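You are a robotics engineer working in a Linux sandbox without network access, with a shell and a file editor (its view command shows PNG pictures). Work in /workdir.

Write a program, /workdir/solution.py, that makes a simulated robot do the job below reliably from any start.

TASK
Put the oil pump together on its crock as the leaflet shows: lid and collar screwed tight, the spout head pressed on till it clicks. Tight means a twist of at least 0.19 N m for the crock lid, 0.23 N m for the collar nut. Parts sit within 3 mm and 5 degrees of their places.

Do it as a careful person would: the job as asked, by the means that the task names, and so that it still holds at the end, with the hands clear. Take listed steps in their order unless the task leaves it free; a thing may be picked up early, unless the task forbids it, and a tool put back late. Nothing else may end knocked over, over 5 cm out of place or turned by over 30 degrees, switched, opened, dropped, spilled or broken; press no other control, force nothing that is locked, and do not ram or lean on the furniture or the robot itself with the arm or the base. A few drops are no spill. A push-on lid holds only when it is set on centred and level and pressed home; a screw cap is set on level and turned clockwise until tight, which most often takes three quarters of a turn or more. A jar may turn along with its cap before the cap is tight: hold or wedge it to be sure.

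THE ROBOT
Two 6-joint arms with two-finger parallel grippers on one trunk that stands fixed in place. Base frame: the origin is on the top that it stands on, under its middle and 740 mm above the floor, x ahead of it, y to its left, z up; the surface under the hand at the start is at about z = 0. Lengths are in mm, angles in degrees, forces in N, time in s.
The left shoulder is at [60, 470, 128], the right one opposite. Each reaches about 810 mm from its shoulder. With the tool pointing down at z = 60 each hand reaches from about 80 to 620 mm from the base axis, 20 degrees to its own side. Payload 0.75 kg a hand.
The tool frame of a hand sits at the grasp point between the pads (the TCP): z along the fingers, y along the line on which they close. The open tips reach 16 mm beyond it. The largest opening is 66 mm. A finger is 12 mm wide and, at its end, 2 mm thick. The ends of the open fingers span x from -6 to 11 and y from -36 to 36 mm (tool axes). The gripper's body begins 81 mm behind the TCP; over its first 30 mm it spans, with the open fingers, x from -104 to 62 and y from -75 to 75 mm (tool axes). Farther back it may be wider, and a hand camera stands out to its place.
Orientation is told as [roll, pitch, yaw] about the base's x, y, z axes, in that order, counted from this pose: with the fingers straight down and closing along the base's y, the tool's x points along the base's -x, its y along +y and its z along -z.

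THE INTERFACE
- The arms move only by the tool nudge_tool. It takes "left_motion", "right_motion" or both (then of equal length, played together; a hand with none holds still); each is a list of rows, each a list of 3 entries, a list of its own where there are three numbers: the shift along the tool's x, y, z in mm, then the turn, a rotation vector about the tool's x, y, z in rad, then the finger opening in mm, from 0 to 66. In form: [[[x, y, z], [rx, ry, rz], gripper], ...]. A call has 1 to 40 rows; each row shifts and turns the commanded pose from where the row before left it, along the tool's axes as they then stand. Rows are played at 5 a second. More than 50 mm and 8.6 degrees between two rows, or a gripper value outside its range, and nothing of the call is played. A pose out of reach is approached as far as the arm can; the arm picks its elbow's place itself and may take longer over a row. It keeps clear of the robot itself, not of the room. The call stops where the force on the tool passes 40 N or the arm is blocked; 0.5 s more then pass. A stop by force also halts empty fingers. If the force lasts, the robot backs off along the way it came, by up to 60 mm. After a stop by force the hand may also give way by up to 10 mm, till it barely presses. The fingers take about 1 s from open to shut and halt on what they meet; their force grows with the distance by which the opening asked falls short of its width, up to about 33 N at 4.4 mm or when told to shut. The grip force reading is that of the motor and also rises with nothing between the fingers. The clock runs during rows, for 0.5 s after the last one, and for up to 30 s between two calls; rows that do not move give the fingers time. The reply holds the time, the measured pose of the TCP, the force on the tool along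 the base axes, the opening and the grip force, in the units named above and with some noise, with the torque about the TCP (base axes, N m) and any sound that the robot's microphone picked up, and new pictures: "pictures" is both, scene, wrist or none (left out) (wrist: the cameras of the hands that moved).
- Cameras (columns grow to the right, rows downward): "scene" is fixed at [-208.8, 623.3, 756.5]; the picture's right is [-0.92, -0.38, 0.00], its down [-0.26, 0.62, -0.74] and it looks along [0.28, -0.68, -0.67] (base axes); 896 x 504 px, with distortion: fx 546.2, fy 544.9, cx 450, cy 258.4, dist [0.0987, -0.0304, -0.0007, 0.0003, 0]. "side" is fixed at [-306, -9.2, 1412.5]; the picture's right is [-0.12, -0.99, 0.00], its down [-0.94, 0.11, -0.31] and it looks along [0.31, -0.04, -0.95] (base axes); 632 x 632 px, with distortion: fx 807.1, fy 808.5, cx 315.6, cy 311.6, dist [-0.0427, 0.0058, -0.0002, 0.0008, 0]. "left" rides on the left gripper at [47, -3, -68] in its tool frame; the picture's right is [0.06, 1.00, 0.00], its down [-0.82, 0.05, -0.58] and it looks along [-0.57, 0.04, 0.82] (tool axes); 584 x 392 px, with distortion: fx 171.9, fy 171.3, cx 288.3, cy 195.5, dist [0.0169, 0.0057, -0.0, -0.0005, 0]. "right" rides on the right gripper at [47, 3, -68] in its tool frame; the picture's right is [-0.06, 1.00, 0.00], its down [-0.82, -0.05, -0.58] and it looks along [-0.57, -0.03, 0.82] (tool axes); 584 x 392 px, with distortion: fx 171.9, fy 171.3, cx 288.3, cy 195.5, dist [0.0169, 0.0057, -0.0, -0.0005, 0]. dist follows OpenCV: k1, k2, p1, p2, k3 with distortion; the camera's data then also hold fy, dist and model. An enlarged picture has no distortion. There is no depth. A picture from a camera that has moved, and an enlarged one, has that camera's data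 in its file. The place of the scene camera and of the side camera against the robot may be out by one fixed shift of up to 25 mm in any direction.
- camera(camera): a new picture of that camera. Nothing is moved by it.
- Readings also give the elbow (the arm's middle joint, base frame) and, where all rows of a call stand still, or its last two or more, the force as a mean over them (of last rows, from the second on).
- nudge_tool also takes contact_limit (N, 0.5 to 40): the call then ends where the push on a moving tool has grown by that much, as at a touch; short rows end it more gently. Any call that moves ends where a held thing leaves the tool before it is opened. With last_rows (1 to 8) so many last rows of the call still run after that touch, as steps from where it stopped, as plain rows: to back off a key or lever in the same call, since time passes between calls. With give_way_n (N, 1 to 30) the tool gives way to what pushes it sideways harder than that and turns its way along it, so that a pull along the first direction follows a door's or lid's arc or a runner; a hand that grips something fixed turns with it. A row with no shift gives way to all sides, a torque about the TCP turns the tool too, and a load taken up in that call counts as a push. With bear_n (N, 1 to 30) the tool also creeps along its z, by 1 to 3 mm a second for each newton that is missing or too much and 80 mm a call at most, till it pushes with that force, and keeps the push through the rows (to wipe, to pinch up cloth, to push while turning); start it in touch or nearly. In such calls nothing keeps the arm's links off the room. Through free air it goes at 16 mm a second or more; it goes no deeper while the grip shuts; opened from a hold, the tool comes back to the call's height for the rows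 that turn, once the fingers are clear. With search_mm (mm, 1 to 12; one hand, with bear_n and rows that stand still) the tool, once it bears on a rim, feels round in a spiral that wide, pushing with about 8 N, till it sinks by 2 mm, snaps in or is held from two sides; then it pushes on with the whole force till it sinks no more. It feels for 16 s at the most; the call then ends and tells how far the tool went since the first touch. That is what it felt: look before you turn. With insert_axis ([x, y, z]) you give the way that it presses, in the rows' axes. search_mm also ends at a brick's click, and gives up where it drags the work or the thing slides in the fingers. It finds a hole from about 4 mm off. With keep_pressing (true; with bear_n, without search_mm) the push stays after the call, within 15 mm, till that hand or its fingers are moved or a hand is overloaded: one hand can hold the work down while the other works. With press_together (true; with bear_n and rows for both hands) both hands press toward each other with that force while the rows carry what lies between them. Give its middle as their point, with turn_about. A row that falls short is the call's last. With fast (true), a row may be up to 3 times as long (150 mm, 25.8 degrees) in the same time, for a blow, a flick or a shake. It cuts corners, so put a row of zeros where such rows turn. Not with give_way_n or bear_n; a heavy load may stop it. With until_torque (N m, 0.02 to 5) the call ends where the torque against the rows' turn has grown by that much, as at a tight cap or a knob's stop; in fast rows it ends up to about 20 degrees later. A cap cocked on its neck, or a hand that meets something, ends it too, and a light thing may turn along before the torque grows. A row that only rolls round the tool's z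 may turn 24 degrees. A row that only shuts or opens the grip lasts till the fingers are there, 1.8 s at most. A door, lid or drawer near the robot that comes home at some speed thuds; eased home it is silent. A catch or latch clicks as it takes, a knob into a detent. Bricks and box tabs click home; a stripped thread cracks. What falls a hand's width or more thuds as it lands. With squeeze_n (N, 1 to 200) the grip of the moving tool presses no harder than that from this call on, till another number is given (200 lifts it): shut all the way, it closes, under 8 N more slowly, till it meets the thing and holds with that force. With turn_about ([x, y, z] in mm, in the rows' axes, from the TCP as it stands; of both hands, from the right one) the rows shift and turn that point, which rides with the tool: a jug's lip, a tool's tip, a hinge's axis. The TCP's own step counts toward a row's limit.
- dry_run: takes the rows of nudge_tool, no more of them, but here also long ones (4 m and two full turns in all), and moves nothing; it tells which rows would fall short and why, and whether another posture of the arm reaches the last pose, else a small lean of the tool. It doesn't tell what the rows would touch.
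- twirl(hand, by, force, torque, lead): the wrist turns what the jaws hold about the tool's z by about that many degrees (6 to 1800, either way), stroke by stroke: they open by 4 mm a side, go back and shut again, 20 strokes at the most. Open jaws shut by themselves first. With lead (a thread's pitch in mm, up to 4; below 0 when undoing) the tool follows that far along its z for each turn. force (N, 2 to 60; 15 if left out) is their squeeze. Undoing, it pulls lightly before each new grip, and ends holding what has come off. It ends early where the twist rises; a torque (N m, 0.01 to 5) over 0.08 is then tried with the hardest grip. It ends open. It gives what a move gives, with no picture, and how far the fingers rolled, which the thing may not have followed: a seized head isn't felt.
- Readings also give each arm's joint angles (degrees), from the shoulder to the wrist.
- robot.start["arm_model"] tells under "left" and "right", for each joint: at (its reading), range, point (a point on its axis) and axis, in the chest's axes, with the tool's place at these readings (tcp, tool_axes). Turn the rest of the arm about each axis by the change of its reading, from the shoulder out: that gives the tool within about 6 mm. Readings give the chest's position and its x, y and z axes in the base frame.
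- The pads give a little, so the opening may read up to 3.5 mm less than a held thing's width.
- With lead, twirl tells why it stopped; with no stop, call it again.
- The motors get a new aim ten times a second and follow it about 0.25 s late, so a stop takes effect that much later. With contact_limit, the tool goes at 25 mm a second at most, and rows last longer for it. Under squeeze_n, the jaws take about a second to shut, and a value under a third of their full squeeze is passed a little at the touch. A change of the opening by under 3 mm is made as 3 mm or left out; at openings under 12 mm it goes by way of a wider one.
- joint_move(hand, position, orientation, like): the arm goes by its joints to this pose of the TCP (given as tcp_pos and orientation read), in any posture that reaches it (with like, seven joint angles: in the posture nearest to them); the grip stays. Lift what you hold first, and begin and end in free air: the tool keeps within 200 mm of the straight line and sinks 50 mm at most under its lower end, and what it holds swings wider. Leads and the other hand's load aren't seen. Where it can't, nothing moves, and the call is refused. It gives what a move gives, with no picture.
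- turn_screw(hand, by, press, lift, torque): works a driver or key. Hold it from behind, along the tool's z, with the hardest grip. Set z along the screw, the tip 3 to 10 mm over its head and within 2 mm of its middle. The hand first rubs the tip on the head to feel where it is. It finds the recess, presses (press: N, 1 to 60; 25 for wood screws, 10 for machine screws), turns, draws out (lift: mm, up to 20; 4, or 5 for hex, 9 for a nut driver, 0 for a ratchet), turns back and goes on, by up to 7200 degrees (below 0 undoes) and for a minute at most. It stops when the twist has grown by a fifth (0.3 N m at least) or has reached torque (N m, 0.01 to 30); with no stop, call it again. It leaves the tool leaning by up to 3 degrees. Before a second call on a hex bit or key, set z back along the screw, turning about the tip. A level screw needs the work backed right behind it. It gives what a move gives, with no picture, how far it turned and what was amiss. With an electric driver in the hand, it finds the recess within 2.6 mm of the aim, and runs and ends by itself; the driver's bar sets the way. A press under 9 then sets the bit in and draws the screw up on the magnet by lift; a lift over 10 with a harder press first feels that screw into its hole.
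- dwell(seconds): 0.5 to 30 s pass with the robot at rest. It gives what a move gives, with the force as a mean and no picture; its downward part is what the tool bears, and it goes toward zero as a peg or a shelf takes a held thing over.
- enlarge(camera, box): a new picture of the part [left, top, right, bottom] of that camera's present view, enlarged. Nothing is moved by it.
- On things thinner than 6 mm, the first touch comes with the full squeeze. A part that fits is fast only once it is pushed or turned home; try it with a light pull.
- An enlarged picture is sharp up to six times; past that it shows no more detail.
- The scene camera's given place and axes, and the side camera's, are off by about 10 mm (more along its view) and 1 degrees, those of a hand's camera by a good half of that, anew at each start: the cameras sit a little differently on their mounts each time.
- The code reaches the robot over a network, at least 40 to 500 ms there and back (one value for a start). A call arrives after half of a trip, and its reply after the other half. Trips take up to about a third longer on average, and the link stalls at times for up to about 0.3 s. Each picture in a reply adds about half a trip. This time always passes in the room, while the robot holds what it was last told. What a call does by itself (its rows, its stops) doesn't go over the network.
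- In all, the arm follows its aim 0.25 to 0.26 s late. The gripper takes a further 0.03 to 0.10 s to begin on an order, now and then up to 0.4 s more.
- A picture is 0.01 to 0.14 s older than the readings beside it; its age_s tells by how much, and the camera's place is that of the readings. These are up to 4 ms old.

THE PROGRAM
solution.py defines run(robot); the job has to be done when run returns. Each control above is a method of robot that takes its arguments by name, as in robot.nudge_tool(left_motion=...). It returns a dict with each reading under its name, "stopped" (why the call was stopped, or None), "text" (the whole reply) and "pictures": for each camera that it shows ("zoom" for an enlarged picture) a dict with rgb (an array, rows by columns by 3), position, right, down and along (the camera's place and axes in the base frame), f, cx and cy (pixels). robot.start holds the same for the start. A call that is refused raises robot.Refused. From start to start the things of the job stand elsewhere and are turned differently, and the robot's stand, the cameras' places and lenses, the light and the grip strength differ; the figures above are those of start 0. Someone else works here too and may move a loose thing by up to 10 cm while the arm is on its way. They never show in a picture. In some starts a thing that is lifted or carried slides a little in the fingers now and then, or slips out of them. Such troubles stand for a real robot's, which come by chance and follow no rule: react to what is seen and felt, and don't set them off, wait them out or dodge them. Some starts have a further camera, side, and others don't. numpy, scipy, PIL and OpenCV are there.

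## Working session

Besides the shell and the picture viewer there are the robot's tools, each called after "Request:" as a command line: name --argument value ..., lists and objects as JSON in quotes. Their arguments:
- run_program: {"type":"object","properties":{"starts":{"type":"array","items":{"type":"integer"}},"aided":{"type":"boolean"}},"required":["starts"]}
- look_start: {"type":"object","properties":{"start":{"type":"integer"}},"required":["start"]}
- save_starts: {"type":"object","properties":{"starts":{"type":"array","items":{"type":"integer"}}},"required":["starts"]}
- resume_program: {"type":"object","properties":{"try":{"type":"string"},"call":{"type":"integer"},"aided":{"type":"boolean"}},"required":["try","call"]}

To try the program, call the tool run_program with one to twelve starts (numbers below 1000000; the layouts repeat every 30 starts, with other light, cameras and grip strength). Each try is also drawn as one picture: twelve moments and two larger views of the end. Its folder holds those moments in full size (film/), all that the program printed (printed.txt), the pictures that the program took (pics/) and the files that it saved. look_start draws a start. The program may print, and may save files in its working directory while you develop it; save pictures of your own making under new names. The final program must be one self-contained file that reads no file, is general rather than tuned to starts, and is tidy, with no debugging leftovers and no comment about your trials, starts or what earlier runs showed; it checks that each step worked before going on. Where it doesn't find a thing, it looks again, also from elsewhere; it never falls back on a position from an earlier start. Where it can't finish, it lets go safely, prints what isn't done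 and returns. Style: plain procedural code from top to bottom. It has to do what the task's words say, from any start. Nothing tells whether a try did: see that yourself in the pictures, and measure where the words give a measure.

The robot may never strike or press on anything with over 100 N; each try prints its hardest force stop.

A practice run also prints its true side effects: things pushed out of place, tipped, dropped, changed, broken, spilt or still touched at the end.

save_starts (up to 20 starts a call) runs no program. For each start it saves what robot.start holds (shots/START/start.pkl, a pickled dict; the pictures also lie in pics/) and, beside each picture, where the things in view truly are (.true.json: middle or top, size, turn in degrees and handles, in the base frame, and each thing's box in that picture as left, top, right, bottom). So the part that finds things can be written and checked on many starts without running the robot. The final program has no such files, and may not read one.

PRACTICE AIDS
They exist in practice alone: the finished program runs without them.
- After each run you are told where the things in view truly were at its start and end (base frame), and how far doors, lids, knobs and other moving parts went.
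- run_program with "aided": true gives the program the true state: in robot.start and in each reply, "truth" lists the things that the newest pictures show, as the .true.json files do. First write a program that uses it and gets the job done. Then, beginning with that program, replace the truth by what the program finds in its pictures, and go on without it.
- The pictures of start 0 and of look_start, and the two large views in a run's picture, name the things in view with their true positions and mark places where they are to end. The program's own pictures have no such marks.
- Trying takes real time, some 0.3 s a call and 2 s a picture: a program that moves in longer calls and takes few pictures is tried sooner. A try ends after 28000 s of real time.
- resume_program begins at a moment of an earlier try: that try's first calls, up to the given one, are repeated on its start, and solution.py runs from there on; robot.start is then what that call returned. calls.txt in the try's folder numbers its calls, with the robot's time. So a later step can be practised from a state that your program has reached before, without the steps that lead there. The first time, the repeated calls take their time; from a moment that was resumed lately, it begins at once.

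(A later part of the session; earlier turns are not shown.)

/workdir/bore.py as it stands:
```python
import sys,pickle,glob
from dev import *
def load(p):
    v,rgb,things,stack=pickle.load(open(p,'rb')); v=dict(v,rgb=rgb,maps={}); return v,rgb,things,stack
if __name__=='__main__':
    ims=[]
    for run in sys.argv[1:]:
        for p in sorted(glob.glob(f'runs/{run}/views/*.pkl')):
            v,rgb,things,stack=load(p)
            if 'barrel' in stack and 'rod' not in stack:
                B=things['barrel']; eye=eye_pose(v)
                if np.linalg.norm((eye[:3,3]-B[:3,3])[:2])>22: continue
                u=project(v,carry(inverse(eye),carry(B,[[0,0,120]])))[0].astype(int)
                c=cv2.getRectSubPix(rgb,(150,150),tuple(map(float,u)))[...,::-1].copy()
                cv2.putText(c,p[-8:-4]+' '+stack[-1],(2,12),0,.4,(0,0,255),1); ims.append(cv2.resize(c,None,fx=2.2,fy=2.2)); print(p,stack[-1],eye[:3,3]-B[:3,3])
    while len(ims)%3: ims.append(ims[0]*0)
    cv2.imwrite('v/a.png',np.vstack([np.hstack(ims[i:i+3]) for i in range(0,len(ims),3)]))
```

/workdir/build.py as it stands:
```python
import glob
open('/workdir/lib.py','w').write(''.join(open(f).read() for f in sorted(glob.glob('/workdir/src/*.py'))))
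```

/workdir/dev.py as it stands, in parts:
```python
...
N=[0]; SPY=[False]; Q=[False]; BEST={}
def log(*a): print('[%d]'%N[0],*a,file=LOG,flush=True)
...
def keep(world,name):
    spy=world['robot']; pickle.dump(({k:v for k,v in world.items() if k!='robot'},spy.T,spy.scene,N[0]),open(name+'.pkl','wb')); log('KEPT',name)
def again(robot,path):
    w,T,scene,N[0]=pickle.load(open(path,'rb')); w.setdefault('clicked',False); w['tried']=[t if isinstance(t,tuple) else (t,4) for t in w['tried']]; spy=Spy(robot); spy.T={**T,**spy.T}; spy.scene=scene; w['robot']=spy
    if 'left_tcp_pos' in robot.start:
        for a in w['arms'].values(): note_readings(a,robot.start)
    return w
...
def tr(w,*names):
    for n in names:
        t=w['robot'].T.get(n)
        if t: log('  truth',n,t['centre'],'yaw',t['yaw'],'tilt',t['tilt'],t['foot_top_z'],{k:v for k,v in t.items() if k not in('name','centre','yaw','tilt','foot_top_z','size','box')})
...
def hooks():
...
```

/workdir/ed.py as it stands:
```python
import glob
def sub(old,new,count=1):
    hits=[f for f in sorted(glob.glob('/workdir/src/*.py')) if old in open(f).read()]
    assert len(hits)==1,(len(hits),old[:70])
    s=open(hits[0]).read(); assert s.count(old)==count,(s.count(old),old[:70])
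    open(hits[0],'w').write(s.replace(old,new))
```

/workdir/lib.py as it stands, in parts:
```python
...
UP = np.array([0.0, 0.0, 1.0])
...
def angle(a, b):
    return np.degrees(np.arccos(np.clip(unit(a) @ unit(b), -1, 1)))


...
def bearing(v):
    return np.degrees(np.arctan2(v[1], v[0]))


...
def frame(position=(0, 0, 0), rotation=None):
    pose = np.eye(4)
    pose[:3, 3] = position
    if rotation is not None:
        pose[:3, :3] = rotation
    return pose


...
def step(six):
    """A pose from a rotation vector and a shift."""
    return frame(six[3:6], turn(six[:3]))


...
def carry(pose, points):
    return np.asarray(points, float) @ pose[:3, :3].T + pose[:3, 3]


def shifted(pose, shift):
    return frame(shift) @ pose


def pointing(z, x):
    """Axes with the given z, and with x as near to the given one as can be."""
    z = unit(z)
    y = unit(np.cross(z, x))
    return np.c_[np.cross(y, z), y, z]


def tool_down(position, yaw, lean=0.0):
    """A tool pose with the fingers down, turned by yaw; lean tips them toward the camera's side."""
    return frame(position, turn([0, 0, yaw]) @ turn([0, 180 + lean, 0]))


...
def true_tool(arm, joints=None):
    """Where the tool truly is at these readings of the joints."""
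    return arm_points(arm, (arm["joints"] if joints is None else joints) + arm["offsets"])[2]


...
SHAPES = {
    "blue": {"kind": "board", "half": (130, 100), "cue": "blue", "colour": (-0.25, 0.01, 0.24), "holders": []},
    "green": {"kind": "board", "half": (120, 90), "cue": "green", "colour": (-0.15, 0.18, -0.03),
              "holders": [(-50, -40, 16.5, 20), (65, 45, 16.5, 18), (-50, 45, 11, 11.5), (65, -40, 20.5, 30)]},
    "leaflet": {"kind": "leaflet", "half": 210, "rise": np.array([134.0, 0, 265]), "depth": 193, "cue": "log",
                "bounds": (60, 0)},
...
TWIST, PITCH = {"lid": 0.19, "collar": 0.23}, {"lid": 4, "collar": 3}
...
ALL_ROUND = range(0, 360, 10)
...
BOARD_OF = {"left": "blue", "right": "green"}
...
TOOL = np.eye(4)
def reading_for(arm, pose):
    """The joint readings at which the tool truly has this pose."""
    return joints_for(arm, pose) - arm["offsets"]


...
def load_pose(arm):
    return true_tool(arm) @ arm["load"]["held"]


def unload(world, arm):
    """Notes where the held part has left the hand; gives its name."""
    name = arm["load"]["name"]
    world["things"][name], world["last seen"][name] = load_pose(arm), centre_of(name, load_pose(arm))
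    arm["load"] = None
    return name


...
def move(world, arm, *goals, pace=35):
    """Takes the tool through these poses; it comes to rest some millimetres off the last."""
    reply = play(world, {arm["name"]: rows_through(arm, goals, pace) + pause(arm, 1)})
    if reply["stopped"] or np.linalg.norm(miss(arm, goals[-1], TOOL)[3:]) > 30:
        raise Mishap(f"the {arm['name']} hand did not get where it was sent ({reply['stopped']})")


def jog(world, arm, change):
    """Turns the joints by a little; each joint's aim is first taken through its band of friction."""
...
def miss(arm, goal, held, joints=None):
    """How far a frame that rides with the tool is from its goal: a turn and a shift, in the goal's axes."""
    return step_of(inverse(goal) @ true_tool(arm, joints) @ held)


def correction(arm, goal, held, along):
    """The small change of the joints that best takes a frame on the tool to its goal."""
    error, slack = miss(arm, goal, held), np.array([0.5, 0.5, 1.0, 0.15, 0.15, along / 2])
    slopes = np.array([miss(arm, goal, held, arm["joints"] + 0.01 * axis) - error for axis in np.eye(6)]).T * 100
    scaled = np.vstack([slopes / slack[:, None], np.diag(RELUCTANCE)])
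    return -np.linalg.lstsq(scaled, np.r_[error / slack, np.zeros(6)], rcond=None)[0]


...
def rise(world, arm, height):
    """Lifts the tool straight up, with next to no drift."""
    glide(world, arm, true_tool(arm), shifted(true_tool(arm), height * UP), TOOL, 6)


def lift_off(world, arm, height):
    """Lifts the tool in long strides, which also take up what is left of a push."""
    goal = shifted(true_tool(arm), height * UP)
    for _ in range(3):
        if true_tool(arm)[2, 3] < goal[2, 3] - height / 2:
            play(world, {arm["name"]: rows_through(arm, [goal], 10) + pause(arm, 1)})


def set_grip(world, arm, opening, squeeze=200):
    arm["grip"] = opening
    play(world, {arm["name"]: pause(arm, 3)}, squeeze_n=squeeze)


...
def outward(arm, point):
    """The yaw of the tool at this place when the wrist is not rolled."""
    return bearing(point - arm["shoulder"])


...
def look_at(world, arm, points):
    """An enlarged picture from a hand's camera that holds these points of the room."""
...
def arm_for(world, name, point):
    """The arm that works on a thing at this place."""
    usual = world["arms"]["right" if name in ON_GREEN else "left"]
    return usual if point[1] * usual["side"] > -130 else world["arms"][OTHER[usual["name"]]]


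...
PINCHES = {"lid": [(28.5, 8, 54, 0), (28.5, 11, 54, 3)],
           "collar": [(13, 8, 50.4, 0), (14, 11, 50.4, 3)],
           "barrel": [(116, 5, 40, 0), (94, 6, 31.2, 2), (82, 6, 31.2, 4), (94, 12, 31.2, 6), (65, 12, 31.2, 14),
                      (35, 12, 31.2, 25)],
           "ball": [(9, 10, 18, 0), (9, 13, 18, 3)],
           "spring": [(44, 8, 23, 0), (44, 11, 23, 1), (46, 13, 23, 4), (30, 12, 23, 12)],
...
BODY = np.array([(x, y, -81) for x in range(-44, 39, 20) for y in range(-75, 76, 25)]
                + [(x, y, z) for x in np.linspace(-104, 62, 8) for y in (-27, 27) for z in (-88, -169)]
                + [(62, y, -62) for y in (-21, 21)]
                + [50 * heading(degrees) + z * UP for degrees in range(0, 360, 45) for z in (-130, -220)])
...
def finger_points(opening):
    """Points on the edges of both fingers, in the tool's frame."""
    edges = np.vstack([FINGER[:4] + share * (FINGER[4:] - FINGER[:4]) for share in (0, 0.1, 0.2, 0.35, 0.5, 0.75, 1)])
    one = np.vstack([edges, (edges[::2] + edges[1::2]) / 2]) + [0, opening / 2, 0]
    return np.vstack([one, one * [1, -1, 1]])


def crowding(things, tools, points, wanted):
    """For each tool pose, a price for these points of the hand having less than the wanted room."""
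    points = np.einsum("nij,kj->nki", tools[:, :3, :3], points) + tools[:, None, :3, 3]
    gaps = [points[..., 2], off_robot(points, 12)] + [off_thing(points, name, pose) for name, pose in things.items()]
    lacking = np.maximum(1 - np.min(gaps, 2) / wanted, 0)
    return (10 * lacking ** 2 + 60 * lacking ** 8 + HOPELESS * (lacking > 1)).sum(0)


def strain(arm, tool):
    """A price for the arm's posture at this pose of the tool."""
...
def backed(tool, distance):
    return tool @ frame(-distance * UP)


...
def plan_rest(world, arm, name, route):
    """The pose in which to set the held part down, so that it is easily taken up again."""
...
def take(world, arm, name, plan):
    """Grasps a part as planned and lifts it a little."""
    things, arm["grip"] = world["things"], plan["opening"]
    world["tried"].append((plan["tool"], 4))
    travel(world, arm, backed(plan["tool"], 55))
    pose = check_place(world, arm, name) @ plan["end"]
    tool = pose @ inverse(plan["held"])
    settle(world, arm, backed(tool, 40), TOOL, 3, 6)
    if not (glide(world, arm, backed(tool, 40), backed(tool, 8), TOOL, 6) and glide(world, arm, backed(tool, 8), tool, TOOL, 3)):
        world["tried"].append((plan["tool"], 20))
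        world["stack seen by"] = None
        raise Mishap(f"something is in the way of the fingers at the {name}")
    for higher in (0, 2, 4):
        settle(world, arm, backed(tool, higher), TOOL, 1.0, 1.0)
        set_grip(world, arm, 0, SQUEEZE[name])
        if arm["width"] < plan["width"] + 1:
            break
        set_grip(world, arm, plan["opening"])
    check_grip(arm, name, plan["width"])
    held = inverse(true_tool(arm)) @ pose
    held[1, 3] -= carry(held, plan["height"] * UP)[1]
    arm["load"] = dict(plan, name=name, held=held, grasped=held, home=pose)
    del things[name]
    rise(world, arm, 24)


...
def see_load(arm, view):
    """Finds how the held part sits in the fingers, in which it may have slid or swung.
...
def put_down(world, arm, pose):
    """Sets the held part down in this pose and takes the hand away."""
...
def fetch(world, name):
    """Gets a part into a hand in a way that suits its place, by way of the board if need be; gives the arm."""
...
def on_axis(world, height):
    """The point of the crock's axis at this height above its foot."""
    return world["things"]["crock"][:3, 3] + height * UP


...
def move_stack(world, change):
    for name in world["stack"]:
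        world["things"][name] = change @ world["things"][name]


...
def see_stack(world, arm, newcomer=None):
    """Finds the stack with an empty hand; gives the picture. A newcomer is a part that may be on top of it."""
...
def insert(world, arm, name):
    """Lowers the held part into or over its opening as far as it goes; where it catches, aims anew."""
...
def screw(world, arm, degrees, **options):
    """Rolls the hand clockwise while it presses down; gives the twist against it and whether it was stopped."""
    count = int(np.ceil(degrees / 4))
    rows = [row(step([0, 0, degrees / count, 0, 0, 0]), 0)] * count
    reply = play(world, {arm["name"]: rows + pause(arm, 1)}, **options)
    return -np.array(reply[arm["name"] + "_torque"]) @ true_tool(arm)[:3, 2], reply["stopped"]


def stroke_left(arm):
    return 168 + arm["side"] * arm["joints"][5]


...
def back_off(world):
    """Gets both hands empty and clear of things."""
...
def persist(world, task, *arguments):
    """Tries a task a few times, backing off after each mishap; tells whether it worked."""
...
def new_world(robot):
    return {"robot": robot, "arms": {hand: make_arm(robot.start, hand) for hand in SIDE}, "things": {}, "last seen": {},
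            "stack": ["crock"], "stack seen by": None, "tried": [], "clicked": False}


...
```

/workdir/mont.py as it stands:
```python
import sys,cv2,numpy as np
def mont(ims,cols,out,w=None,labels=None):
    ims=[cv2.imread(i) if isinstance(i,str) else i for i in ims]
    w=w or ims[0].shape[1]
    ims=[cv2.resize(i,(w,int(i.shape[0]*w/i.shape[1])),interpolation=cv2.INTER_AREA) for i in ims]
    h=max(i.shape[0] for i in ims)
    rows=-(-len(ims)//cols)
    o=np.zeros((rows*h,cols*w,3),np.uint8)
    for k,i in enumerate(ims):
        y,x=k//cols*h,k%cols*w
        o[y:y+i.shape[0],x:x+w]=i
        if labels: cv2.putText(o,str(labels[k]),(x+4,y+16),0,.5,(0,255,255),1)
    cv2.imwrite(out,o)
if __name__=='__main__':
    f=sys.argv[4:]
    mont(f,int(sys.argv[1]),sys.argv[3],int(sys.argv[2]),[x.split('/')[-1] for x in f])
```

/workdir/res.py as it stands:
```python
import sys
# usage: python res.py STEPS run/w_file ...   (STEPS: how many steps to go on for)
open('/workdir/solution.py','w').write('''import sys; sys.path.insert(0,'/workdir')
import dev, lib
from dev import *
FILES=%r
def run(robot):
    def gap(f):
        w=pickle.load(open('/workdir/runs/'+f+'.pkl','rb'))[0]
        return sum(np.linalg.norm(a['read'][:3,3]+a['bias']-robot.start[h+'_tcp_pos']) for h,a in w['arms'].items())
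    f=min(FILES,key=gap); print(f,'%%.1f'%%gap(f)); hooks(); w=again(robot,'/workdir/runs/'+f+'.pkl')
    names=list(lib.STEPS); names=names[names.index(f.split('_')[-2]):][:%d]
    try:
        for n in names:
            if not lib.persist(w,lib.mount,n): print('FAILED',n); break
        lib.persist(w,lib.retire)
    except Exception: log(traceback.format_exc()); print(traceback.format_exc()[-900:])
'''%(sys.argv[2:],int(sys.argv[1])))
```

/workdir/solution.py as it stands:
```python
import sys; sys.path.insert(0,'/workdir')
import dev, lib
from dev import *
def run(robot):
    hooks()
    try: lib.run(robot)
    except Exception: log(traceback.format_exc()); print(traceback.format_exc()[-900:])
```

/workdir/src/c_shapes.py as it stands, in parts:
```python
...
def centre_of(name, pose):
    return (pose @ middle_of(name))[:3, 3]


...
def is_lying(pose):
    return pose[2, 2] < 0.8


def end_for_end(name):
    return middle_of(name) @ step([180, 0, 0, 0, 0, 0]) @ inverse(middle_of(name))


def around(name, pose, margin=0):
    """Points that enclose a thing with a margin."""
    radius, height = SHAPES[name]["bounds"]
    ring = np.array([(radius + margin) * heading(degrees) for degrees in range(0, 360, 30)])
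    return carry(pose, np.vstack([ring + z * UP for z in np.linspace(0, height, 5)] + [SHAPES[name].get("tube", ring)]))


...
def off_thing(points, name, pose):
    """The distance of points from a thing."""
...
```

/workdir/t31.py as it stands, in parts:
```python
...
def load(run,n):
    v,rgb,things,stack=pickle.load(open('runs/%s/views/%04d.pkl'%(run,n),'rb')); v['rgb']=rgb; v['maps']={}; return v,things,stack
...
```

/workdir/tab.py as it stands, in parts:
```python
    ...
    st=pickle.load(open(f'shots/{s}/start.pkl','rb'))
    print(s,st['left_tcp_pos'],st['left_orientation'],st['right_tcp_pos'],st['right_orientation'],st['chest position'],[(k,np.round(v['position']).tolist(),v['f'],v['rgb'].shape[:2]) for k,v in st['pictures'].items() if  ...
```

```bash
cd /workdir; python - <<'E'
from ed import sub
sub('''    "spout": [(0, 0, 16.5, ALL_ROUND), (80, 0, 20, ALL_ROUND), (-80, 0, 20, ALL_ROUND)],''',
'''    "spout": [(0, 0, 16.5, ALL_ROUND), (180, 0, 16.5, ALL_ROUND), (80, 0, 20, ALL_ROUND), (-80, 0, 20, ALL_ROUND)],''')
sub('''        if jog(world, arm, correction(arm, goal, held, along))["stopped"]:
            break
''','''        if jog(world, arm, correction(arm, goal, held, along))["stopped"] or arm["force"][2] > 18:
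            jog(world, arm, -correction(arm, goal, held, along))
            break
''')
sub('''        tight, clear, stroke = False, 6, stroke_left(arm)
        while not tight and stroke_left(arm) > 20 and true_tool(arm)[2, 3] > tool[2, 3] - 4:
            twist, stopped = screw(world, arm, min(stroke_left(arm) - 12, 156), bear_n=5, until_torque=0.1)
''','''        tight, clear, stroke = False, 6, stroke_left(arm)
        while not tight and stroke_left(arm) > 20 and np.linalg.norm(miss(arm, tool, TOOL)[3:]) < 6:
            twist, stopped = screw(world, arm, min(stroke_left(arm) - 12, 104), bear_n=5, until_torque=0.1)
''')
sub('''        over -= PITCH[name] * (stroke - stroke_left(arm)) / 360
''','''        over -= PITCH[name] * (stroke - stroke_left(arm)) / 360
        drift = (true_tool(arm) - tool)[:3, 3] * [1, 1, 0]
        if np.linalg.norm(drift) > 2.5:
            move_stack(world, frame(drift))
''')
sub('''    """Screws a part that sits on its thread until it is tight, gripping anew whenever the wrist is wound up."""''',
'''    """Screws a part that sits on its thread until it is tight.

    It is gripped anew whenever the wrist is wound up, the fingers slide down it or the crock is dragged aside."""''')
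sub('''           "spring": [(44, 8, 23, 0), (44, 11, 23, 1), (46, 13, 23, 4), (30, 12, 23, 12)],''',
'''           "spring": [(44, 8, 23, 0), (44, 11, 23, 1), (46, 13, 23, 4), (30, 12, 23, 12), (26, 12, 51, 10)],''')
sub('''    leans = range(-156, 157, 12) if is_lying(pose) else range(-48, 73, 12)
    ways = [(end, spin, lean) for end in ends for spin in ALL_ROUND for lean in leans
            if (pose @ end @ tool_down(UP, spin, lean))[2, 2] < -0.3]
    leans = np.array([lean for _, _, lean in ways])
    for height, depth, width, price in PINCHES[name]:
        grasps = [tool_down(height * UP, spin, lean) @ frame([-1 if name in TWIST else -3, 0, -depth]) for _, spin, lean in ways]
        tools''','''    for height, depth, width, price in PINCHES[name]:
        endwise = width == SHAPES[name]["bounds"][1]
        leans = [90] if endwise else range(-156, 157, 12) if is_lying(pose) else range(-48, 73, 12)
        ways = [(end, spin, lean) for end in ends for spin in ALL_ROUND for lean in leans
                if (pose @ end @ tool_down(UP, spin, lean))[2, 2] < -0.3]
        if not ways:
            continue
        leans = np.array([lean for _, _, lean in ways])
        offset = step([0, 0, 90 * endwise, 0, 0, 0]) @ frame([-1 if name in TWIST else -3, 0, -depth])
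        grasps = [tool_down(height * UP, spin, lean) @ offset for _, spin, lean in ways]
        tools''')
sub('''# How a part may be pinched: at which height of its axis, how far beyond the TCP, its width there and a price.''',
'''# How a part may be pinched: at which height of its axis, how far beyond the TCP, its width there and a price.
# Where the width is the part's length, it is taken by its ends.''')
sub('''    """A price for the hand's camera not having the opening in view, or the barrel's flange hiding its foot."""''',
'''    """A price for the hand's camera not having the opening in view, or a finger or the flange hiding the part's foot."""''')
sub('''    if not 10 < pixel[1] < arm["lens"]["size"][1] - 10:''','''    if not 10 < pixel[1] < arm["lens"]["size"][1] - 10 or abs(held[1, 2]) > 0.7:''')
sub('''pointing(held[:3, 2], np.cross([0, 1, 0], held[:3, 2])))''','''pointing(held[:3, 2], np.cross([0, 1, 0.01], held[:3, 2])))''')
E
python build.py; cat t23.py
```

```text
from bore import *
import glob
lib.can_reach=lambda *a:True
for f in sys.argv[1:]:
    w,T,scene,n=pickle.load(open(f,'rb')); name=f.split('_')[-2]; w['tried']=[]; w.setdefault('clicked',False)
    if name not in w['things']: continue
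    arm=arm_for(w,name,w['last seen'][name]); s=f[5:-4]
    for a in (arm,w['arms'][OTHER[arm['name']]]):
        o=plan_grasp(w,a,name,0)
        if 'tool' not in o: s+=' | NONE'; continue
        gb=min(off_thing(carry(backed(o['tool'],b),BODY),k,p).min() for k,p in w['things'].items() for b in (0,55))
        gf=min(off_thing(carry(backed(o['tool'],b),finger_points(o['opening'])),k,p).min() for k,p in w['things'].items() for b in (0,25))
        s+=' | %s %.1f %s lean %.0f tilt %.0f h%s gaps %.1f %.1f'%(a['name'],o['price'],o['route'],angle(o['held'][:3,2],-UP),angle(o['tool'][:3,2],-UP),o['height'],gb,gf)
        if o['price']<35: break
    print(s,flush=True)
```

```bash
cd /workdir; python - <<'E'
from ed import sub
sub('''    for _ in range(9):
        position''','''    for _ in range(12):
        position''')
E
python build.py; python t23.py runs/037_start77/w_spring_292.pkl runs/037_start77/w_spring_261.pkl runs/037_start74/w_spring*.pkl runs/037_start96/w_spring*.pkl runs/037_start76/w_spring*.pkl
cat > drop.py <<'E'
import sys; sys.path.insert(0,'/workdir')
import dev, lib
from dev import *
MOUTH={'lid':108,'barrel':140,'ball':148,'spring':148,'rod':148,'collar':199,'spout':199}
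def run(robot):
    hooks(); lib.mouth_for=lambda w,n: on_axis(w,MOUTH[n])
    w=lib.new_world(robot); rng=np.random.default_rng(int(abs(robot.start['left_force'][0]*1000+robot.start['left_tcp_pos'][0]*100+robot.start['right_tcp_pos'][1]*10)))
    try:
        lib.persist(w,lib.explore)
        def toss(w,name):
            if w['stack seen by'] is None: lib.see_stack(w,lib.arm_for(w,name,w['last seen'][name]))
            arm=lib.fetch(w,name); t=true_tool(arm); c=centre_of(name,load_pose(arm)); b=w['things'][BOARD_OF[arm['name']]][:3,3]
            at=np.r_[0.6*c[:2]+0.4*b[:2],rng.uniform(120,150)]
            for k in range(200):
                g=tool_down(at,outward(arm,at)+rng.uniform(-120,120),rng.uniform(35,75)*rng.choice([1,-1]) if name not in('ball','lid') else 15)
                if strain(arm,g)<8 and crowding(w['things'],g[None],BODY,20)[0]<5: break
            else: g=tool_down(at,outward(arm,at),20)
            lib.move(w,arm,shifted(t,(170-t[2,3])*UP),shifted(g,40*UP),g,pace=25)
            lib.unload(w,arm); lib.set_grip(w,arm,66); w['robot'].dwell(seconds=2); lib.lift_off(w,arm,60)
        def recover(w,name):
            keep(w,'w_%s_%d'%(name,N[0])); log('=====',name)
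            try:
                arm=lib.fetch(w,name); lib.rise(w,arm,30); p=load_pose(arm)
                lib.see_load(arm,lib.look_at(w,arm,around(name,p,10))); p=load_pose(arm); T=w['robot'].T[name]
                print(name,'held: est',centre_of(name,p),'tilt %.0f'%angle(p[:3,2],UP),'true',T['centre'],T['tilt'],'call',N[0])
            except Exception as e: log('  EXC',repr(e)); raise
            finally: tr(w,name)
            lib.put_down(w,arm,lib.plan_rest(w,arm,name,'upright'))
        for name in ('collar','spout','rod','spring','barrel'):
            if not lib.persist(w,toss,name): print('TOSS FAILED',name); continue
            w['robot'].camera(camera='scene'); T=w['robot'].T[name]; print('--',name,'dropped',T['centre'],'tilt',T['tilt'],'call',N[0])
            if not lib.persist(w,recover,name): print('FAILED',name); lib.back_off(w)
        lib.persist(w,lib.retire)
    except Exception: log(traceback.format_exc()); print(traceback.format_exc()[-900:])
E
python res.py 1 037_start77/w_spring_280 037_start92/w_collar_411 037_start92/w_collar_499
```

```text
037_start77/w_spring_292 | NONE | NONE
037_start77/w_spring_261 | right 19.9 straight lean 72 tilt 18 h44 gaps 14.9 10.9
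037_start74/w_spring_282 | right 18.2 straight lean 72 tilt 18 h44 gaps 41.7 9.4
037_start96/w_spring_266 | right 20.6 straight lean 72 tilt 18 h44 gaps 44.5 4.4
037_start76/w_spring_276 | right 6.6 straight lean 0 tilt 0 h44 gaps 61.3 12.0
```

```bash
cd /workdir; cat > t33.py <<'E'
from dev import *
w,T,scene,n=pickle.load(open('runs/037_start77/w_spring_292.pkl','rb')); w['tried']=[]
th=w['things']; arm=w['arms']['right']; name='spring'; pose=th[name]; print(centre_of(name,pose),pose[:3,2],th['leaflet'][:3,3],bearing(th['leaflet'][:3,0]),off_thing(centre_of(name,pose),'leaflet',th['leaflet']))
for end in (TOOL,end_for_end(name)):
  for spin in ALL_ROUND:
    g=tool_down(26*UP,spin,90)@step([0,0,90,0,0,0])@frame([-3,0,-12]); t=pose@end@g
    if t[2,2]<-.3:
        print(spin,'%.0f'%angle(t[:3,2],-UP),t[:3,2],{k:round(min(off_thing(carry(backed(t,b),BODY),k,p).min() for b in (0,55)),1) for k,p in th.items() if k in('leaflet','crock','lid','barrel')},{k:round(off_thing(carry(t,finger_points(63)),k,p).min(),1) for k,p in th.items() if k in('leaflet','spring')},'%.1f %.1f'%(strain(arm,t),strain(arm,backed(t,55))),reading_for(arm,t))
E
python t33.py
```

```text
[328.3 -56.4  11.5] [-0.  1.  0.] [338.3 -21.3   5.9] -1.0965835793922332 10.878300139717542
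0 0 [ 0. -0. -1.] {'leaflet': -8.8, 'crock': 1.9, 'lid': -1.1, 'barrel': 17.4} {'leaflet': 3.5, 'spring': 6.5} 0.7 0.7 [  57.4   33.8   79.9    2.3   64.8 -125. ]
10 10 [-0.2 -0.  -1. ] {'leaflet': -24.6, 'crock': 20.0, 'lid': 14.6, 'barrel': 34.7} {'leaflet': 3.8, 'spring': 6.5} 0.8 0.8 [  53.9   38.1   72.8   10.6   73.7 -131. ]
20 20 [-0.3 -0.  -0.9] {'leaflet': -39.3, 'crock': 42.7, 'lid': 36.2, 'barrel': 53.4} {'leaflet': -2.0, 'spring': 6.5} 0.9 200.0 [  50.8   43.3   64.9   17.7   83.5 -134.6]
30 30 [-0.5 -0.  -0.9] {'leaflet': -58.6, 'crock': 66.3, 'lid': 59.8, 'barrel': 77.0} {'leaflet': -13.8, 'spring': 6.5} 200.0 200.0 [  48.1   49.6   55.9   24.2   93.7 -136.2]
40 40 [-0.6 -0.  -0.8] {'leaflet': -74.7, 'crock': 89.7, 'lid': 83.2, 'barrel': 102.2} {'leaflet': -24.8, 'spring': 6.5} 200.0 200.0 [  45.9   57.1   45.3   30.9  104.3 -135.5]
50 50 [-0.8 -0.  -0.6] {'leaflet': -83.2, 'crock': 112.1, 'lid': 106.2, 'barrel': 127.7} {'leaflet': -34.9, 'spring': 6.5} 200.0 200.0 [  44.1   66.7   31.3   39.   115.7 -131.6]
60 60 [-0.9 -0.  -0.5] {'leaflet': -86.9, 'crock': 131.5, 'lid': 128.4, 'barrel': 152.8} {'leaflet': -43.5, 'spring': 6.5} 200.0 200.0 [  42.7   79.4   11.4   51.3  127.6 -121.5]
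70 70 [-0.9 -0.  -0.3] {'leaflet': -88.8, 'crock': 150.1, 'lid': 149.7, 'barrel': 177.0} {'leaflet': -50.6, 'spring': 6.5} 200.0 200.0 [  41.7   82.5   11.4   60.4  131.3 -117.8]
290 70 [ 0.9  0.  -0.3] {'leaflet': 90.9, 'crock': -30.5, 'lid': -6.2, 'barrel': -9.7} {'leaflet': 5.7, 'spring': 6.5} 2.0 1.7 [ 80.7  39.7 103.2 -82.6  66.9 -41.9]
300 60 [ 0.9  0.  -0.5] {'leaflet': 81.1, 'crock': -38.2, 'lid': -4.0, 'barrel': -11.8} {'leaflet': 5.9, 'spring': 6.5} 1.6 1.4 [ 78.6  35.2 103.1 -74.2  59.2 -50.6]
310 50 [ 0.8  0.  -0.6] {'leaflet': 69.1, 'crock': -25.1, 'lid': -5.8, 'barrel': -9.6} {'leaflet': 5.1, 'spring': 6.5} 1.3 1.1 [ 75.9  31.7 101.8 -63.3  53.  -61.8]
320 40 [ 0.6  0.  -0.8] {'leaflet': 55.3, 'crock': -28.0, 'lid': -3.2, 'barrel': -8.6} {'leaflet': 4.4, 'spring': 6.5} 0.9 0.9 [ 72.6  29.4  99.4 -49.9  49.3 -75.5]
330 30 [ 0.5  0.  -0.9] {'leaflet': 40.1, 'crock': -38.0, 'lid': -6.3, 'barrel': -9.3} {'leaflet': 3.9, 'spring': 6.5} 0.7 0.7 [ 68.9  28.5  96.  -35.   48.7 -90.4]
340 20 [ 0.3  0.  -0.9] {'leaflet': 24.1, 'crock': -14.7, 'lid': -6.5, 'barrel': -8.3} {'leaflet': 3.5, 'spring': 6.5} 0.6 0.6 [  65.    29.    91.5  -20.5   51.5 -104.6]
350 10 [ 0.2  0.  -1. ] {'leaflet': 7.6, 'crock': -1.2, 'lid': 0.5, 'barrel': -3.1} {'leaflet': 3.4, 'spring': 6.5} 0.6 0.6 [  61.1   30.8   86.1   -7.9   57.1 -116.2]
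0 0 [-0.  0. -1.] {'leaflet': -40.0, 'crock': 24.0, 'lid': 29.8, 'barrel': 61.5} {'leaflet': 4.5, 'spring': 5.5} 0.1 0.1 [56.7 34.3 79.1  2.3 65.1 54.4]
10 10 [ 0.2  0.  -1. ] {'leaflet': -15.4, 'crock': 11.1, 'lid': 13.5, 'barrel': 35.1} {'leaflet': 4.3, 'spring': 5.5} 0.2 0.2 [60.4 31.  85.4 -7.8 57.4 63. ]
20 20 [ 0.3  0.  -0.9] {'leaflet': 10.1, 'crock': -1.8, 'lid': -0.9, 'barrel': 11.9} {'leaflet': 4.3, 'spring': 5.5} 0.4 0.3 [ 64.3  29.   90.9 -20.3  51.7  74.5]
30 30 [ 0.5  0.  -0.9] {'leaflet': 35.5, 'crock': -14.9, 'lid': -2.2, 'barrel': -3.7} {'leaflet': 4.5, 'spring': 5.5} 0.7 0.6 [ 68.2  28.3  95.6 -34.7  48.8  88.6]
40 40 [ 0.6  0.  -0.8] {'leaflet': 60.2, 'crock': -26.7, 'lid': -6.7, 'barrel': -8.0} {'leaflet': 4.8, 'spring': 5.5} 1.2 1.0 [ 72.   29.   99.2 -49.6  49.3 103.5]
50 50 [ 0.8  0.  -0.6] {'leaflet': 83.3, 'crock': -34.4, 'lid': -6.3, 'barrel': -8.8} {'leaflet': 5.3, 'spring': 5.5} 1.7 1.5 [ 75.4  31.1 101.8 -63.2  52.9 117.3]
60 60 [ 0.9  0.  -0.5] {'leaflet': 87.6, 'crock': -31.3, 'lid': -4.5, 'barrel': -13.7} {'leaflet': 6.0, 'spring': 5.5} 2.3 2.0 [ 78.2  34.4 103.2 -74.2  59.  128.7]
70 70 [ 0.9  0.  -0.3] {'leaflet': 76.9, 'crock': -33.7, 'lid': -6.5, 'barrel': -8.8} {'leaflet': 5.6, 'spring': 5.5} 2.7 2.5 [ 80.4  38.8 103.5 -82.6  66.8 137.4]
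290 70 [-0.9 -0.  -0.3] {'leaflet': -88.6, 'crock': 131.8, 'lid': 138.4, 'barrel': 173.7} {'leaflet': -48.7, 'spring': 5.5} 200.0 200.0 [ 41.5  83.   11.4  59.9 131.2  61.5]
300 60 [-0.9 -0.  -0.5] {'leaflet': -86.6, 'crock': 117.3, 'lid': 123.6, 'barrel': 159.0} {'leaflet': -41.3, 'spring': 5.5} 200.0 200.0 [ 42.4  79.9  11.4  50.8 127.5  57.8]
310 50 [-0.8 -0.  -0.6] {'leaflet': -83.8, 'crock': 102.1, 'lid': 107.8, 'barrel': 143.2} {'leaflet': -32.4, 'spring': 5.5} 200.0 200.0 [ 43.7  68.2  29.1  39.  116.4  48.6]
320 40 [-0.6 -0.  -0.8] {'leaflet': -74.9, 'crock': 86.3, 'lid': 91.5, 'barrel': 126.9} {'leaflet': -22.2, 'spring': 5.5} 200.0 200.0 [ 45.5  58.3  43.9  30.7 104.8  44.3]
330 30 [-0.5 -0.  -0.9] {'leaflet': -78.3, 'crock': 70.0, 'lid': 75.1, 'barrel': 110.5} {'leaflet': -11.1, 'spring': 5.5} 200.0 200.0 [47.7 50.6 54.7 24.  94.1 43.5]
340 20 [-0.3 -0.  -0.9] {'leaflet': -68.2, 'crock': 53.6, 'lid': 59.2, 'barrel': 94.5} {'leaflet': 0.7, 'spring': 5.5} 0.2 200.0 [50.3 44.1 63.8 17.5 83.9 45. ]
350 10 [-0.2 -0.  -1. ] {'leaflet': -63.1, 'crock': 37.8, 'lid': 44.2, 'barrel': 79.5} {'leaflet': 4.8, 'spring': 5.5} 0.1 0.1 [53.3 38.7 71.9 10.5 74.1 48.5]
```

```bash
cd /workdir; cp drop.py solution.py
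```

```text
(no output)
```

Request:
run_program --starts '[120,121,122,123,125,127,128,130,131,133,136,138]' --aided true

```text
start 120: the program ran to its end; ended at 1320 s after 1019 calls; force stops 0; side effects: none; picture: runs/038_start120/film.png
truly, at the start (base frame, mm): pump barrel middle [71.0, -350.0, 60.0], turned -38.0 degrees; valve ball middle [156.0, -165.0, 17.0], turned 26.0 degrees; pump spring middle [267.0, -188.0, 34.0], turned -82.0 degrees; piston rod middle [119.0, -278.0, 56.0], turned -95.0 degrees; crock lid middle [252.0, 157.0, 31.0], turned 111.0 degrees; collar nut middle [23.0, 155.0, 16.0], turned 78.0 degrees; spout head middle [50.0, 314.0, 25.0], turned -177.0 degrees; oil pump leaflet middle [434.0, -51.0, 133.0], turned -92.0 degrees; napkin middle [362.0, -571.0, 16.0], its own corners [[402.0, -603.0, 1.0], [350.0, -662.0, 16.0], [258.0, -541.0, 1.0], [460.0, -445.0, 1.0]], 34% lying open; stoneware crock middle [187.0, -20.0, 54.0], turned -90.0 degrees; blue drying board middle [167.0, 220.0, 4.0], turned -90.0 degrees; green drying board middle [171.0, -241.0, 15.0], turned -93.0 degrees
truly, at the end (base frame, mm): pump barrel middle [55.0, -301.0, 23.0], turned 50.0 degrees; valve ball middle [156.0, -165.0, 17.0], turned 23.0 degrees; pump spring middle [184.0, -242.0, 20.0], turned -33.0 degrees; piston rod middle [139.0, -254.0, 17.0], turned -116.0 degrees; crock lid middle [252.0, 157.0, 31.0], turned 111.0 degrees; collar nut middle [109.0, 183.0, 19.0], turned -80.0 degrees; spout head middle [198.0, 256.0, 25.0], turned 81.0 degrees; green drying board middle [172.0, -239.0, 15.0], turned -93.0 degrees; blue drying board middle [167.0, 220.0, 4.0], turned -90.0 degrees; stoneware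 crock middle [187.0, -20.0, 54.0], turned -90.0 degrees; napkin middle [362.0, -571.0, 16.0], its own corners [[402.0, -603.0, 1.0], [350.0, -662.0, 16.0], [258.0, -541.0, 1.0], [460.0, -445.0, 1.0]], 34% lying open; oil pump leaflet middle [434.0, -51.0, 133.0], turned -92.0 degrees
Mishap: the collar is no longer where it was.
-- collar dropped [170.0, 127.0, 19.0] tilt 180 call 78
collar held: est [111.5 177.1  87.1] tilt 91 true [110.0, 179.0, 86.0] 91 call 153
-- spout dropped [60.0, 314.0, 25.0] tilt 0 call 199
spout held: est [ 62.8 280.1  81.4] tilt 1 true [60.0, 313.0, 79.0] 1 call 235
-- rod dropped [135.0, -254.0, 17.0] tilt 94 call 280
rod held: est [ 139.6 -258.1   67.8] tilt 100 true [136.0, -255.0, 71.0] 94 call 315
Mishap: there is no room to set the rod down.
rod held: est [ 135.4 -256.    71.5] tilt 95 true [130.0, -253.0, 71.0] 94 call 377
Mishap: there is no room to set the rod down.
rod held: est [ 113.6 -245.8   64.8] tilt 109 true [125.0, -252.0, 72.0] 94 call 432
Mishap: there is no room to set the rod down.
rod held: est [ 143.5 -259.1   65.4] tilt 101 true [142.0, -258.0, 70.0] 94 call 495
Mishap: there is no room to set the rod down.
Mishap: the rod is no longer where it was.
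Mishap: the rod is no longer where it was.
FAILED rod
-- spring dropped [227.0, -125.0, 12.0] tilt 90 call 575
spring held: est [ 235.  -131.6   61.3] tilt 77 true [227.0, -128.0, 57.0] 99 call 608
-- barrel dropped [55.0, -315.0, 23.0] tilt 90 call 650
barrel held: est [  61.  -317.3   77.8] tilt 89 true [55.0, -314.0, 78.0] 90 call 689
Mishap: there is no room to set the barrel down.
barrel held: est [  62.  -315.7   76.8] tilt 89 true [56.0, -312.0, 77.0] 90 call 750
Mishap: there is no room to set the barrel down.
barrel held: est [  63.5 -311.8   76.4] tilt 89 true [58.0, -308.0, 76.0] 90 call 808
Mishap: there is no room to set the barrel down.
barrel held: est [  63.1 -309.6   76.9] tilt 89 true [58.0, -307.0, 77.0] 89 call 867
Mishap: there is no room to set the barrel down.
barrel held: est [  62.6 -308.8   77.4] tilt 89 true [57.0, -306.0, 77.0] 89 call 928
Mishap: there is no room to set the barrel down.
barrel held: est [  60.4 -308.4   77.2] tilt 89 true [55.0, -305.0, 77.0] 90 call 992
Mishap: there is no room to set the barrel down.
FAILED barrel

start 121: the program ran to its end; ended at 1258 s after 857 calls; force stops 0; side effects: none; picture: runs/038_start121/film.png
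truly, at the start (base frame, mm): pump barrel middle [170.0, -296.0, 68.0], turned -62.0 degrees; valve ball middle [283.0, -202.0, 17.0], turned 152.0 degrees; pump spring middle [157.0, -171.0, 34.0], turned 83.0 degrees; piston rod middle [117.0, -290.0, 56.0], turned -90.0 degrees; crock lid middle [227.0, 220.0, 31.0], turned -90.0 degrees; collar nut middle [131.0, 85.0, 11.0], turned -100.0 degrees; spout head middle [6.0, 307.0, 17.0], turned -67.0 degrees; oil pump leaflet middle [435.0, -29.0, 133.0], turned -97.0 degrees; stoneware crock middle [187.0, -20.0, 54.0], turned -90.0 degrees; blue drying board middle [167.0, 220.0, 4.0], turned -90.0 degrees; green drying board middle [167.0, -250.0, 15.0], turned -90.0 degrees
truly, at the end (base frame, mm): pump barrel middle [168.0, -292.0, 68.0], turned 77.0 degrees; valve ball middle [284.0, -202.0, 17.0], turned 152.0 degrees; pump spring middle [174.0, -186.0, 20.0], turned 134.0 degrees; piston rod middle [216.0, -398.0, 9.0], turned 95.0 degrees; crock lid middle [229.0, 219.0, 31.0], turned -90.0 degrees; collar nut middle [104.0, 178.0, 19.0], turned -16.0 degrees; spout head middle [150.0, 263.0, 25.0], turned 100.0 degrees; green drying board middle [168.0, -251.0, 15.0], turned -90.0 degrees; blue drying board middle [167.0, 219.0, 4.0], turned -90.0 degrees; stoneware crock middle [187.0, -20.0, 54.0], turned -90.0 degrees; napkin middle [362.0, -571.0, 16.0], its own corners [[403.0, -603.0, 1.0], [351.0, -662.0, 16.0], [258.0, -541.0, 1.0], [460.0, -445.0, 1.0]], 34% lying open; oil pump leaflet middle [435.0, -29.0, 133.0], turned -97.0 degrees
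Mishap: the collar is no longer where it was.
-- collar dropped [102.0, 63.0, 11.0] tilt 0 call 78
collar held: est [109.5  62.8  66.2] tilt 0 true [102.0, 64.0, 65.0] 0 call 115
-- spout dropped [160.0, 232.0, 23.0] tilt 78 call 165
spout held: est [171.2 256.9  84.7] tilt 80 true [159.0, 230.0, 76.0] 80 call 197
-- rod dropped [219.0, -402.0, 9.0] tilt 94 call 243
rod held: est [ 218.2 -409.9   66.9] tilt 100 true [219.0, -403.0, 62.0] 94 call 278
Mishap: there is no room to set the rod down.
Mishap: the right hand did not get where it was sent (None).
Mishap: the right hand did not get where it was sent (None).
Mishap: the right hand did not get where it was sent (None).
rod held: est [ 214.2 -401.4   65.2] tilt 94 true [216.0, -396.0, 64.0] 94 call 361
Mishap: there is no room to set the rod down.
rod held: est [ 218.3 -401.9   63.4] tilt 94 true [220.0, -397.0, 62.0] 94 call 411
Mishap: there is no room to set the rod down.
FAILED rod
-- spring dropped [171.0, -191.0, 20.0] tilt 90 call 461
spring held: est [ 170.6 -197.    73.1] tilt 92 true [170.0, -191.0, 72.0] 90 call 493
Mishap: there is no room to set the spring down.
spring held: est [ 180.1 -190.8   71. ] tilt 89 true [175.0, -188.0, 71.0] 90 call 545
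Mishap: there is no room to set the spring down.
spring held: est [ 175.8 -194.8   75.4] tilt 90 true [176.0, -189.0, 75.0] 89 call 597
Mishap: there is no room to set the spring down.
spring held: est [ 180.2 -190.6   72.8] tilt 89 true [175.0, -188.0, 73.0] 90 call 648
Mishap: there is no room to set the spring down.
spring held: est [ 174.2 -193.9   73.2] tilt 92 true [174.0, -188.0, 73.0] 90 call 700
Mishap: there is no room to set the spring down.
spring held: est [ 181.7 -187.4   73.8] tilt 90 true [177.0, -184.0, 74.0] 90 call 752
Mishap: there is no room to set the spring down.
FAILED spring
-- barrel dropped [133.0, -261.0, 26.0] tilt 88 call 803
barrel held: est [ 131.3 -262.5   79.5] tilt 89 true [132.0, -260.0, 78.0] 88 call 837

start 122: the program ran to its end; ended at 996 s after 587 calls; force stops 0; side effects: none; picture: runs/038_start122/film.png
truly, at the start (base frame, mm): pump barrel middle [65.0, -248.0, 68.0], turned 0.0 degrees; valve ball middle [181.0, -193.0, 17.0], turned 105.0 degrees; pump spring middle [232.0, -205.0, 34.0], turned -90.0 degrees; piston rod middle [117.0, -290.0, 56.0], turned -90.0 degrees; crock lid middle [223.0, 122.0, 31.0], turned -26.0 degrees; collar nut middle [23.0, 164.0, 16.0], turned -150.0 degrees; spout head middle [249.0, 287.0, 25.0], turned 139.0 degrees; oil pump leaflet middle [436.0, -15.0, 133.0], turned -88.0 degrees; stoneware crock middle [187.0, -20.0, 54.0], turned -90.0 degrees; green drying board middle [167.0, -250.0, 15.0], turned -90.0 degrees; blue drying board middle [167.0, 220.0, 4.0], turned -90.0 degrees
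truly, at the end (base frame, mm): pump barrel middle [109.0, -241.0, 68.0], turned 156.0 degrees; valve ball middle [114.0, -73.0, 9.0], turned -169.0 degrees; pump spring middle [170.0, -292.0, 34.0], turned 124.0 degrees; piston rod middle [117.0, -263.0, 17.0], turned 103.0 degrees; crock lid middle [223.0, 118.0, 31.0], turned -25.0 degrees; collar nut middle [107.0, 228.0, 19.0], turned 2.0 degrees; spout head middle [237.0, 287.0, 25.0], turned 160.0 degrees; green drying board middle [166.0, -250.0, 15.0], turned -90.0 degrees; blue drying board middle [167.0, 220.0, 4.0], turned -90.0 degrees; stoneware crock middle [187.0, -20.0, 54.0], turned -90.0 degrees; napkin middle [362.0, -571.0, 16.0], its own corners [[402.0, -603.0, 1.0], [350.0, -662.0, 16.0], [258.0, -541.0, 1.0], [460.0, -445.0, 1.0]], 34% lying open; oil pump leaflet middle [436.0, -15.0, 133.0], turned -88.0 degrees
-- collar dropped [78.0, 188.0, 19.0] tilt 0 call 66
collar held: est [ 83.4 191.6  74.6] tilt 1 true [77.0, 190.0, 73.0] 0 call 99
-- spout dropped [141.0, 128.0, 20.0] tilt 78 call 143
spout held: est [131.9 155.3  85.1] tilt 79 true [140.0, 129.0, 76.0] 79 call 176
Mishap: there is no room to set the spout down.
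spout held: est [130.4 151.7  84.6] tilt 75 true [141.0, 126.0, 74.0] 74 call 229
-- rod dropped [117.0, -265.0, 17.0] tilt 94 call 275
Mishap: there is no room to grasp the rod.
Mishap: there is no room to grasp the rod.
Mishap: there is no room to grasp the rod.
Mishap: the rod is no longer where it was.
Mishap: the rod is no longer where it was.
Mishap: the rod is no longer where it was.
FAILED rod
-- spring dropped [180.0, -236.0, 20.0] tilt 90 call 354
Mishap: the spring is no longer where it was.
Mishap: something is in the way of the fingers at the spring.
spring held: est [ 179.2 -231.    74.2] tilt 89 true [179.0, -233.0, 74.0] 90 call 416
Mishap: there is no room to set the spring down.
spring held: est [ 171.5 -233.1   73.3] tilt 92 true [177.0, -233.0, 73.0] 90 call 484
-- barrel dropped [106.0, -268.0, 49.0] tilt 60 call 531
barrel held: est [ 107.4 -264.5  102.8] tilt 59 true [106.0, -267.0, 102.0] 60 call 567

start 123: the program ran to its end; ended at 1322 s after 999 calls; force stops 0; side effects: none; picture: runs/038_start123/film.png
truly, at the start (base frame, mm): pump barrel middle [49.0, -223.0, 68.0], turned 72.0 degrees; valve ball middle [117.0, -205.0, 17.0], turned -90.0 degrees; pump spring middle [266.0, -180.0, 34.0], turned 40.0 degrees; piston rod middle [117.0, -290.0, 56.0], turned -90.0 degrees; crock lid middle [225.0, 186.0, 31.0], turned -170.0 degrees; collar nut middle [104.0, 88.0, 11.0], turned -90.0 degrees; spout head middle [4.0, 277.0, 17.0], turned -120.0 degrees; oil pump leaflet middle [439.0, 55.0, 133.0], turned -98.0 degrees; stoneware crock middle [187.0, -20.0, 54.0], turned -90.0 degrees; blue drying board middle [167.0, 220.0, 4.0], turned -90.0 degrees; green drying board middle [167.0, -250.0, 15.0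], turned -90.0 degrees
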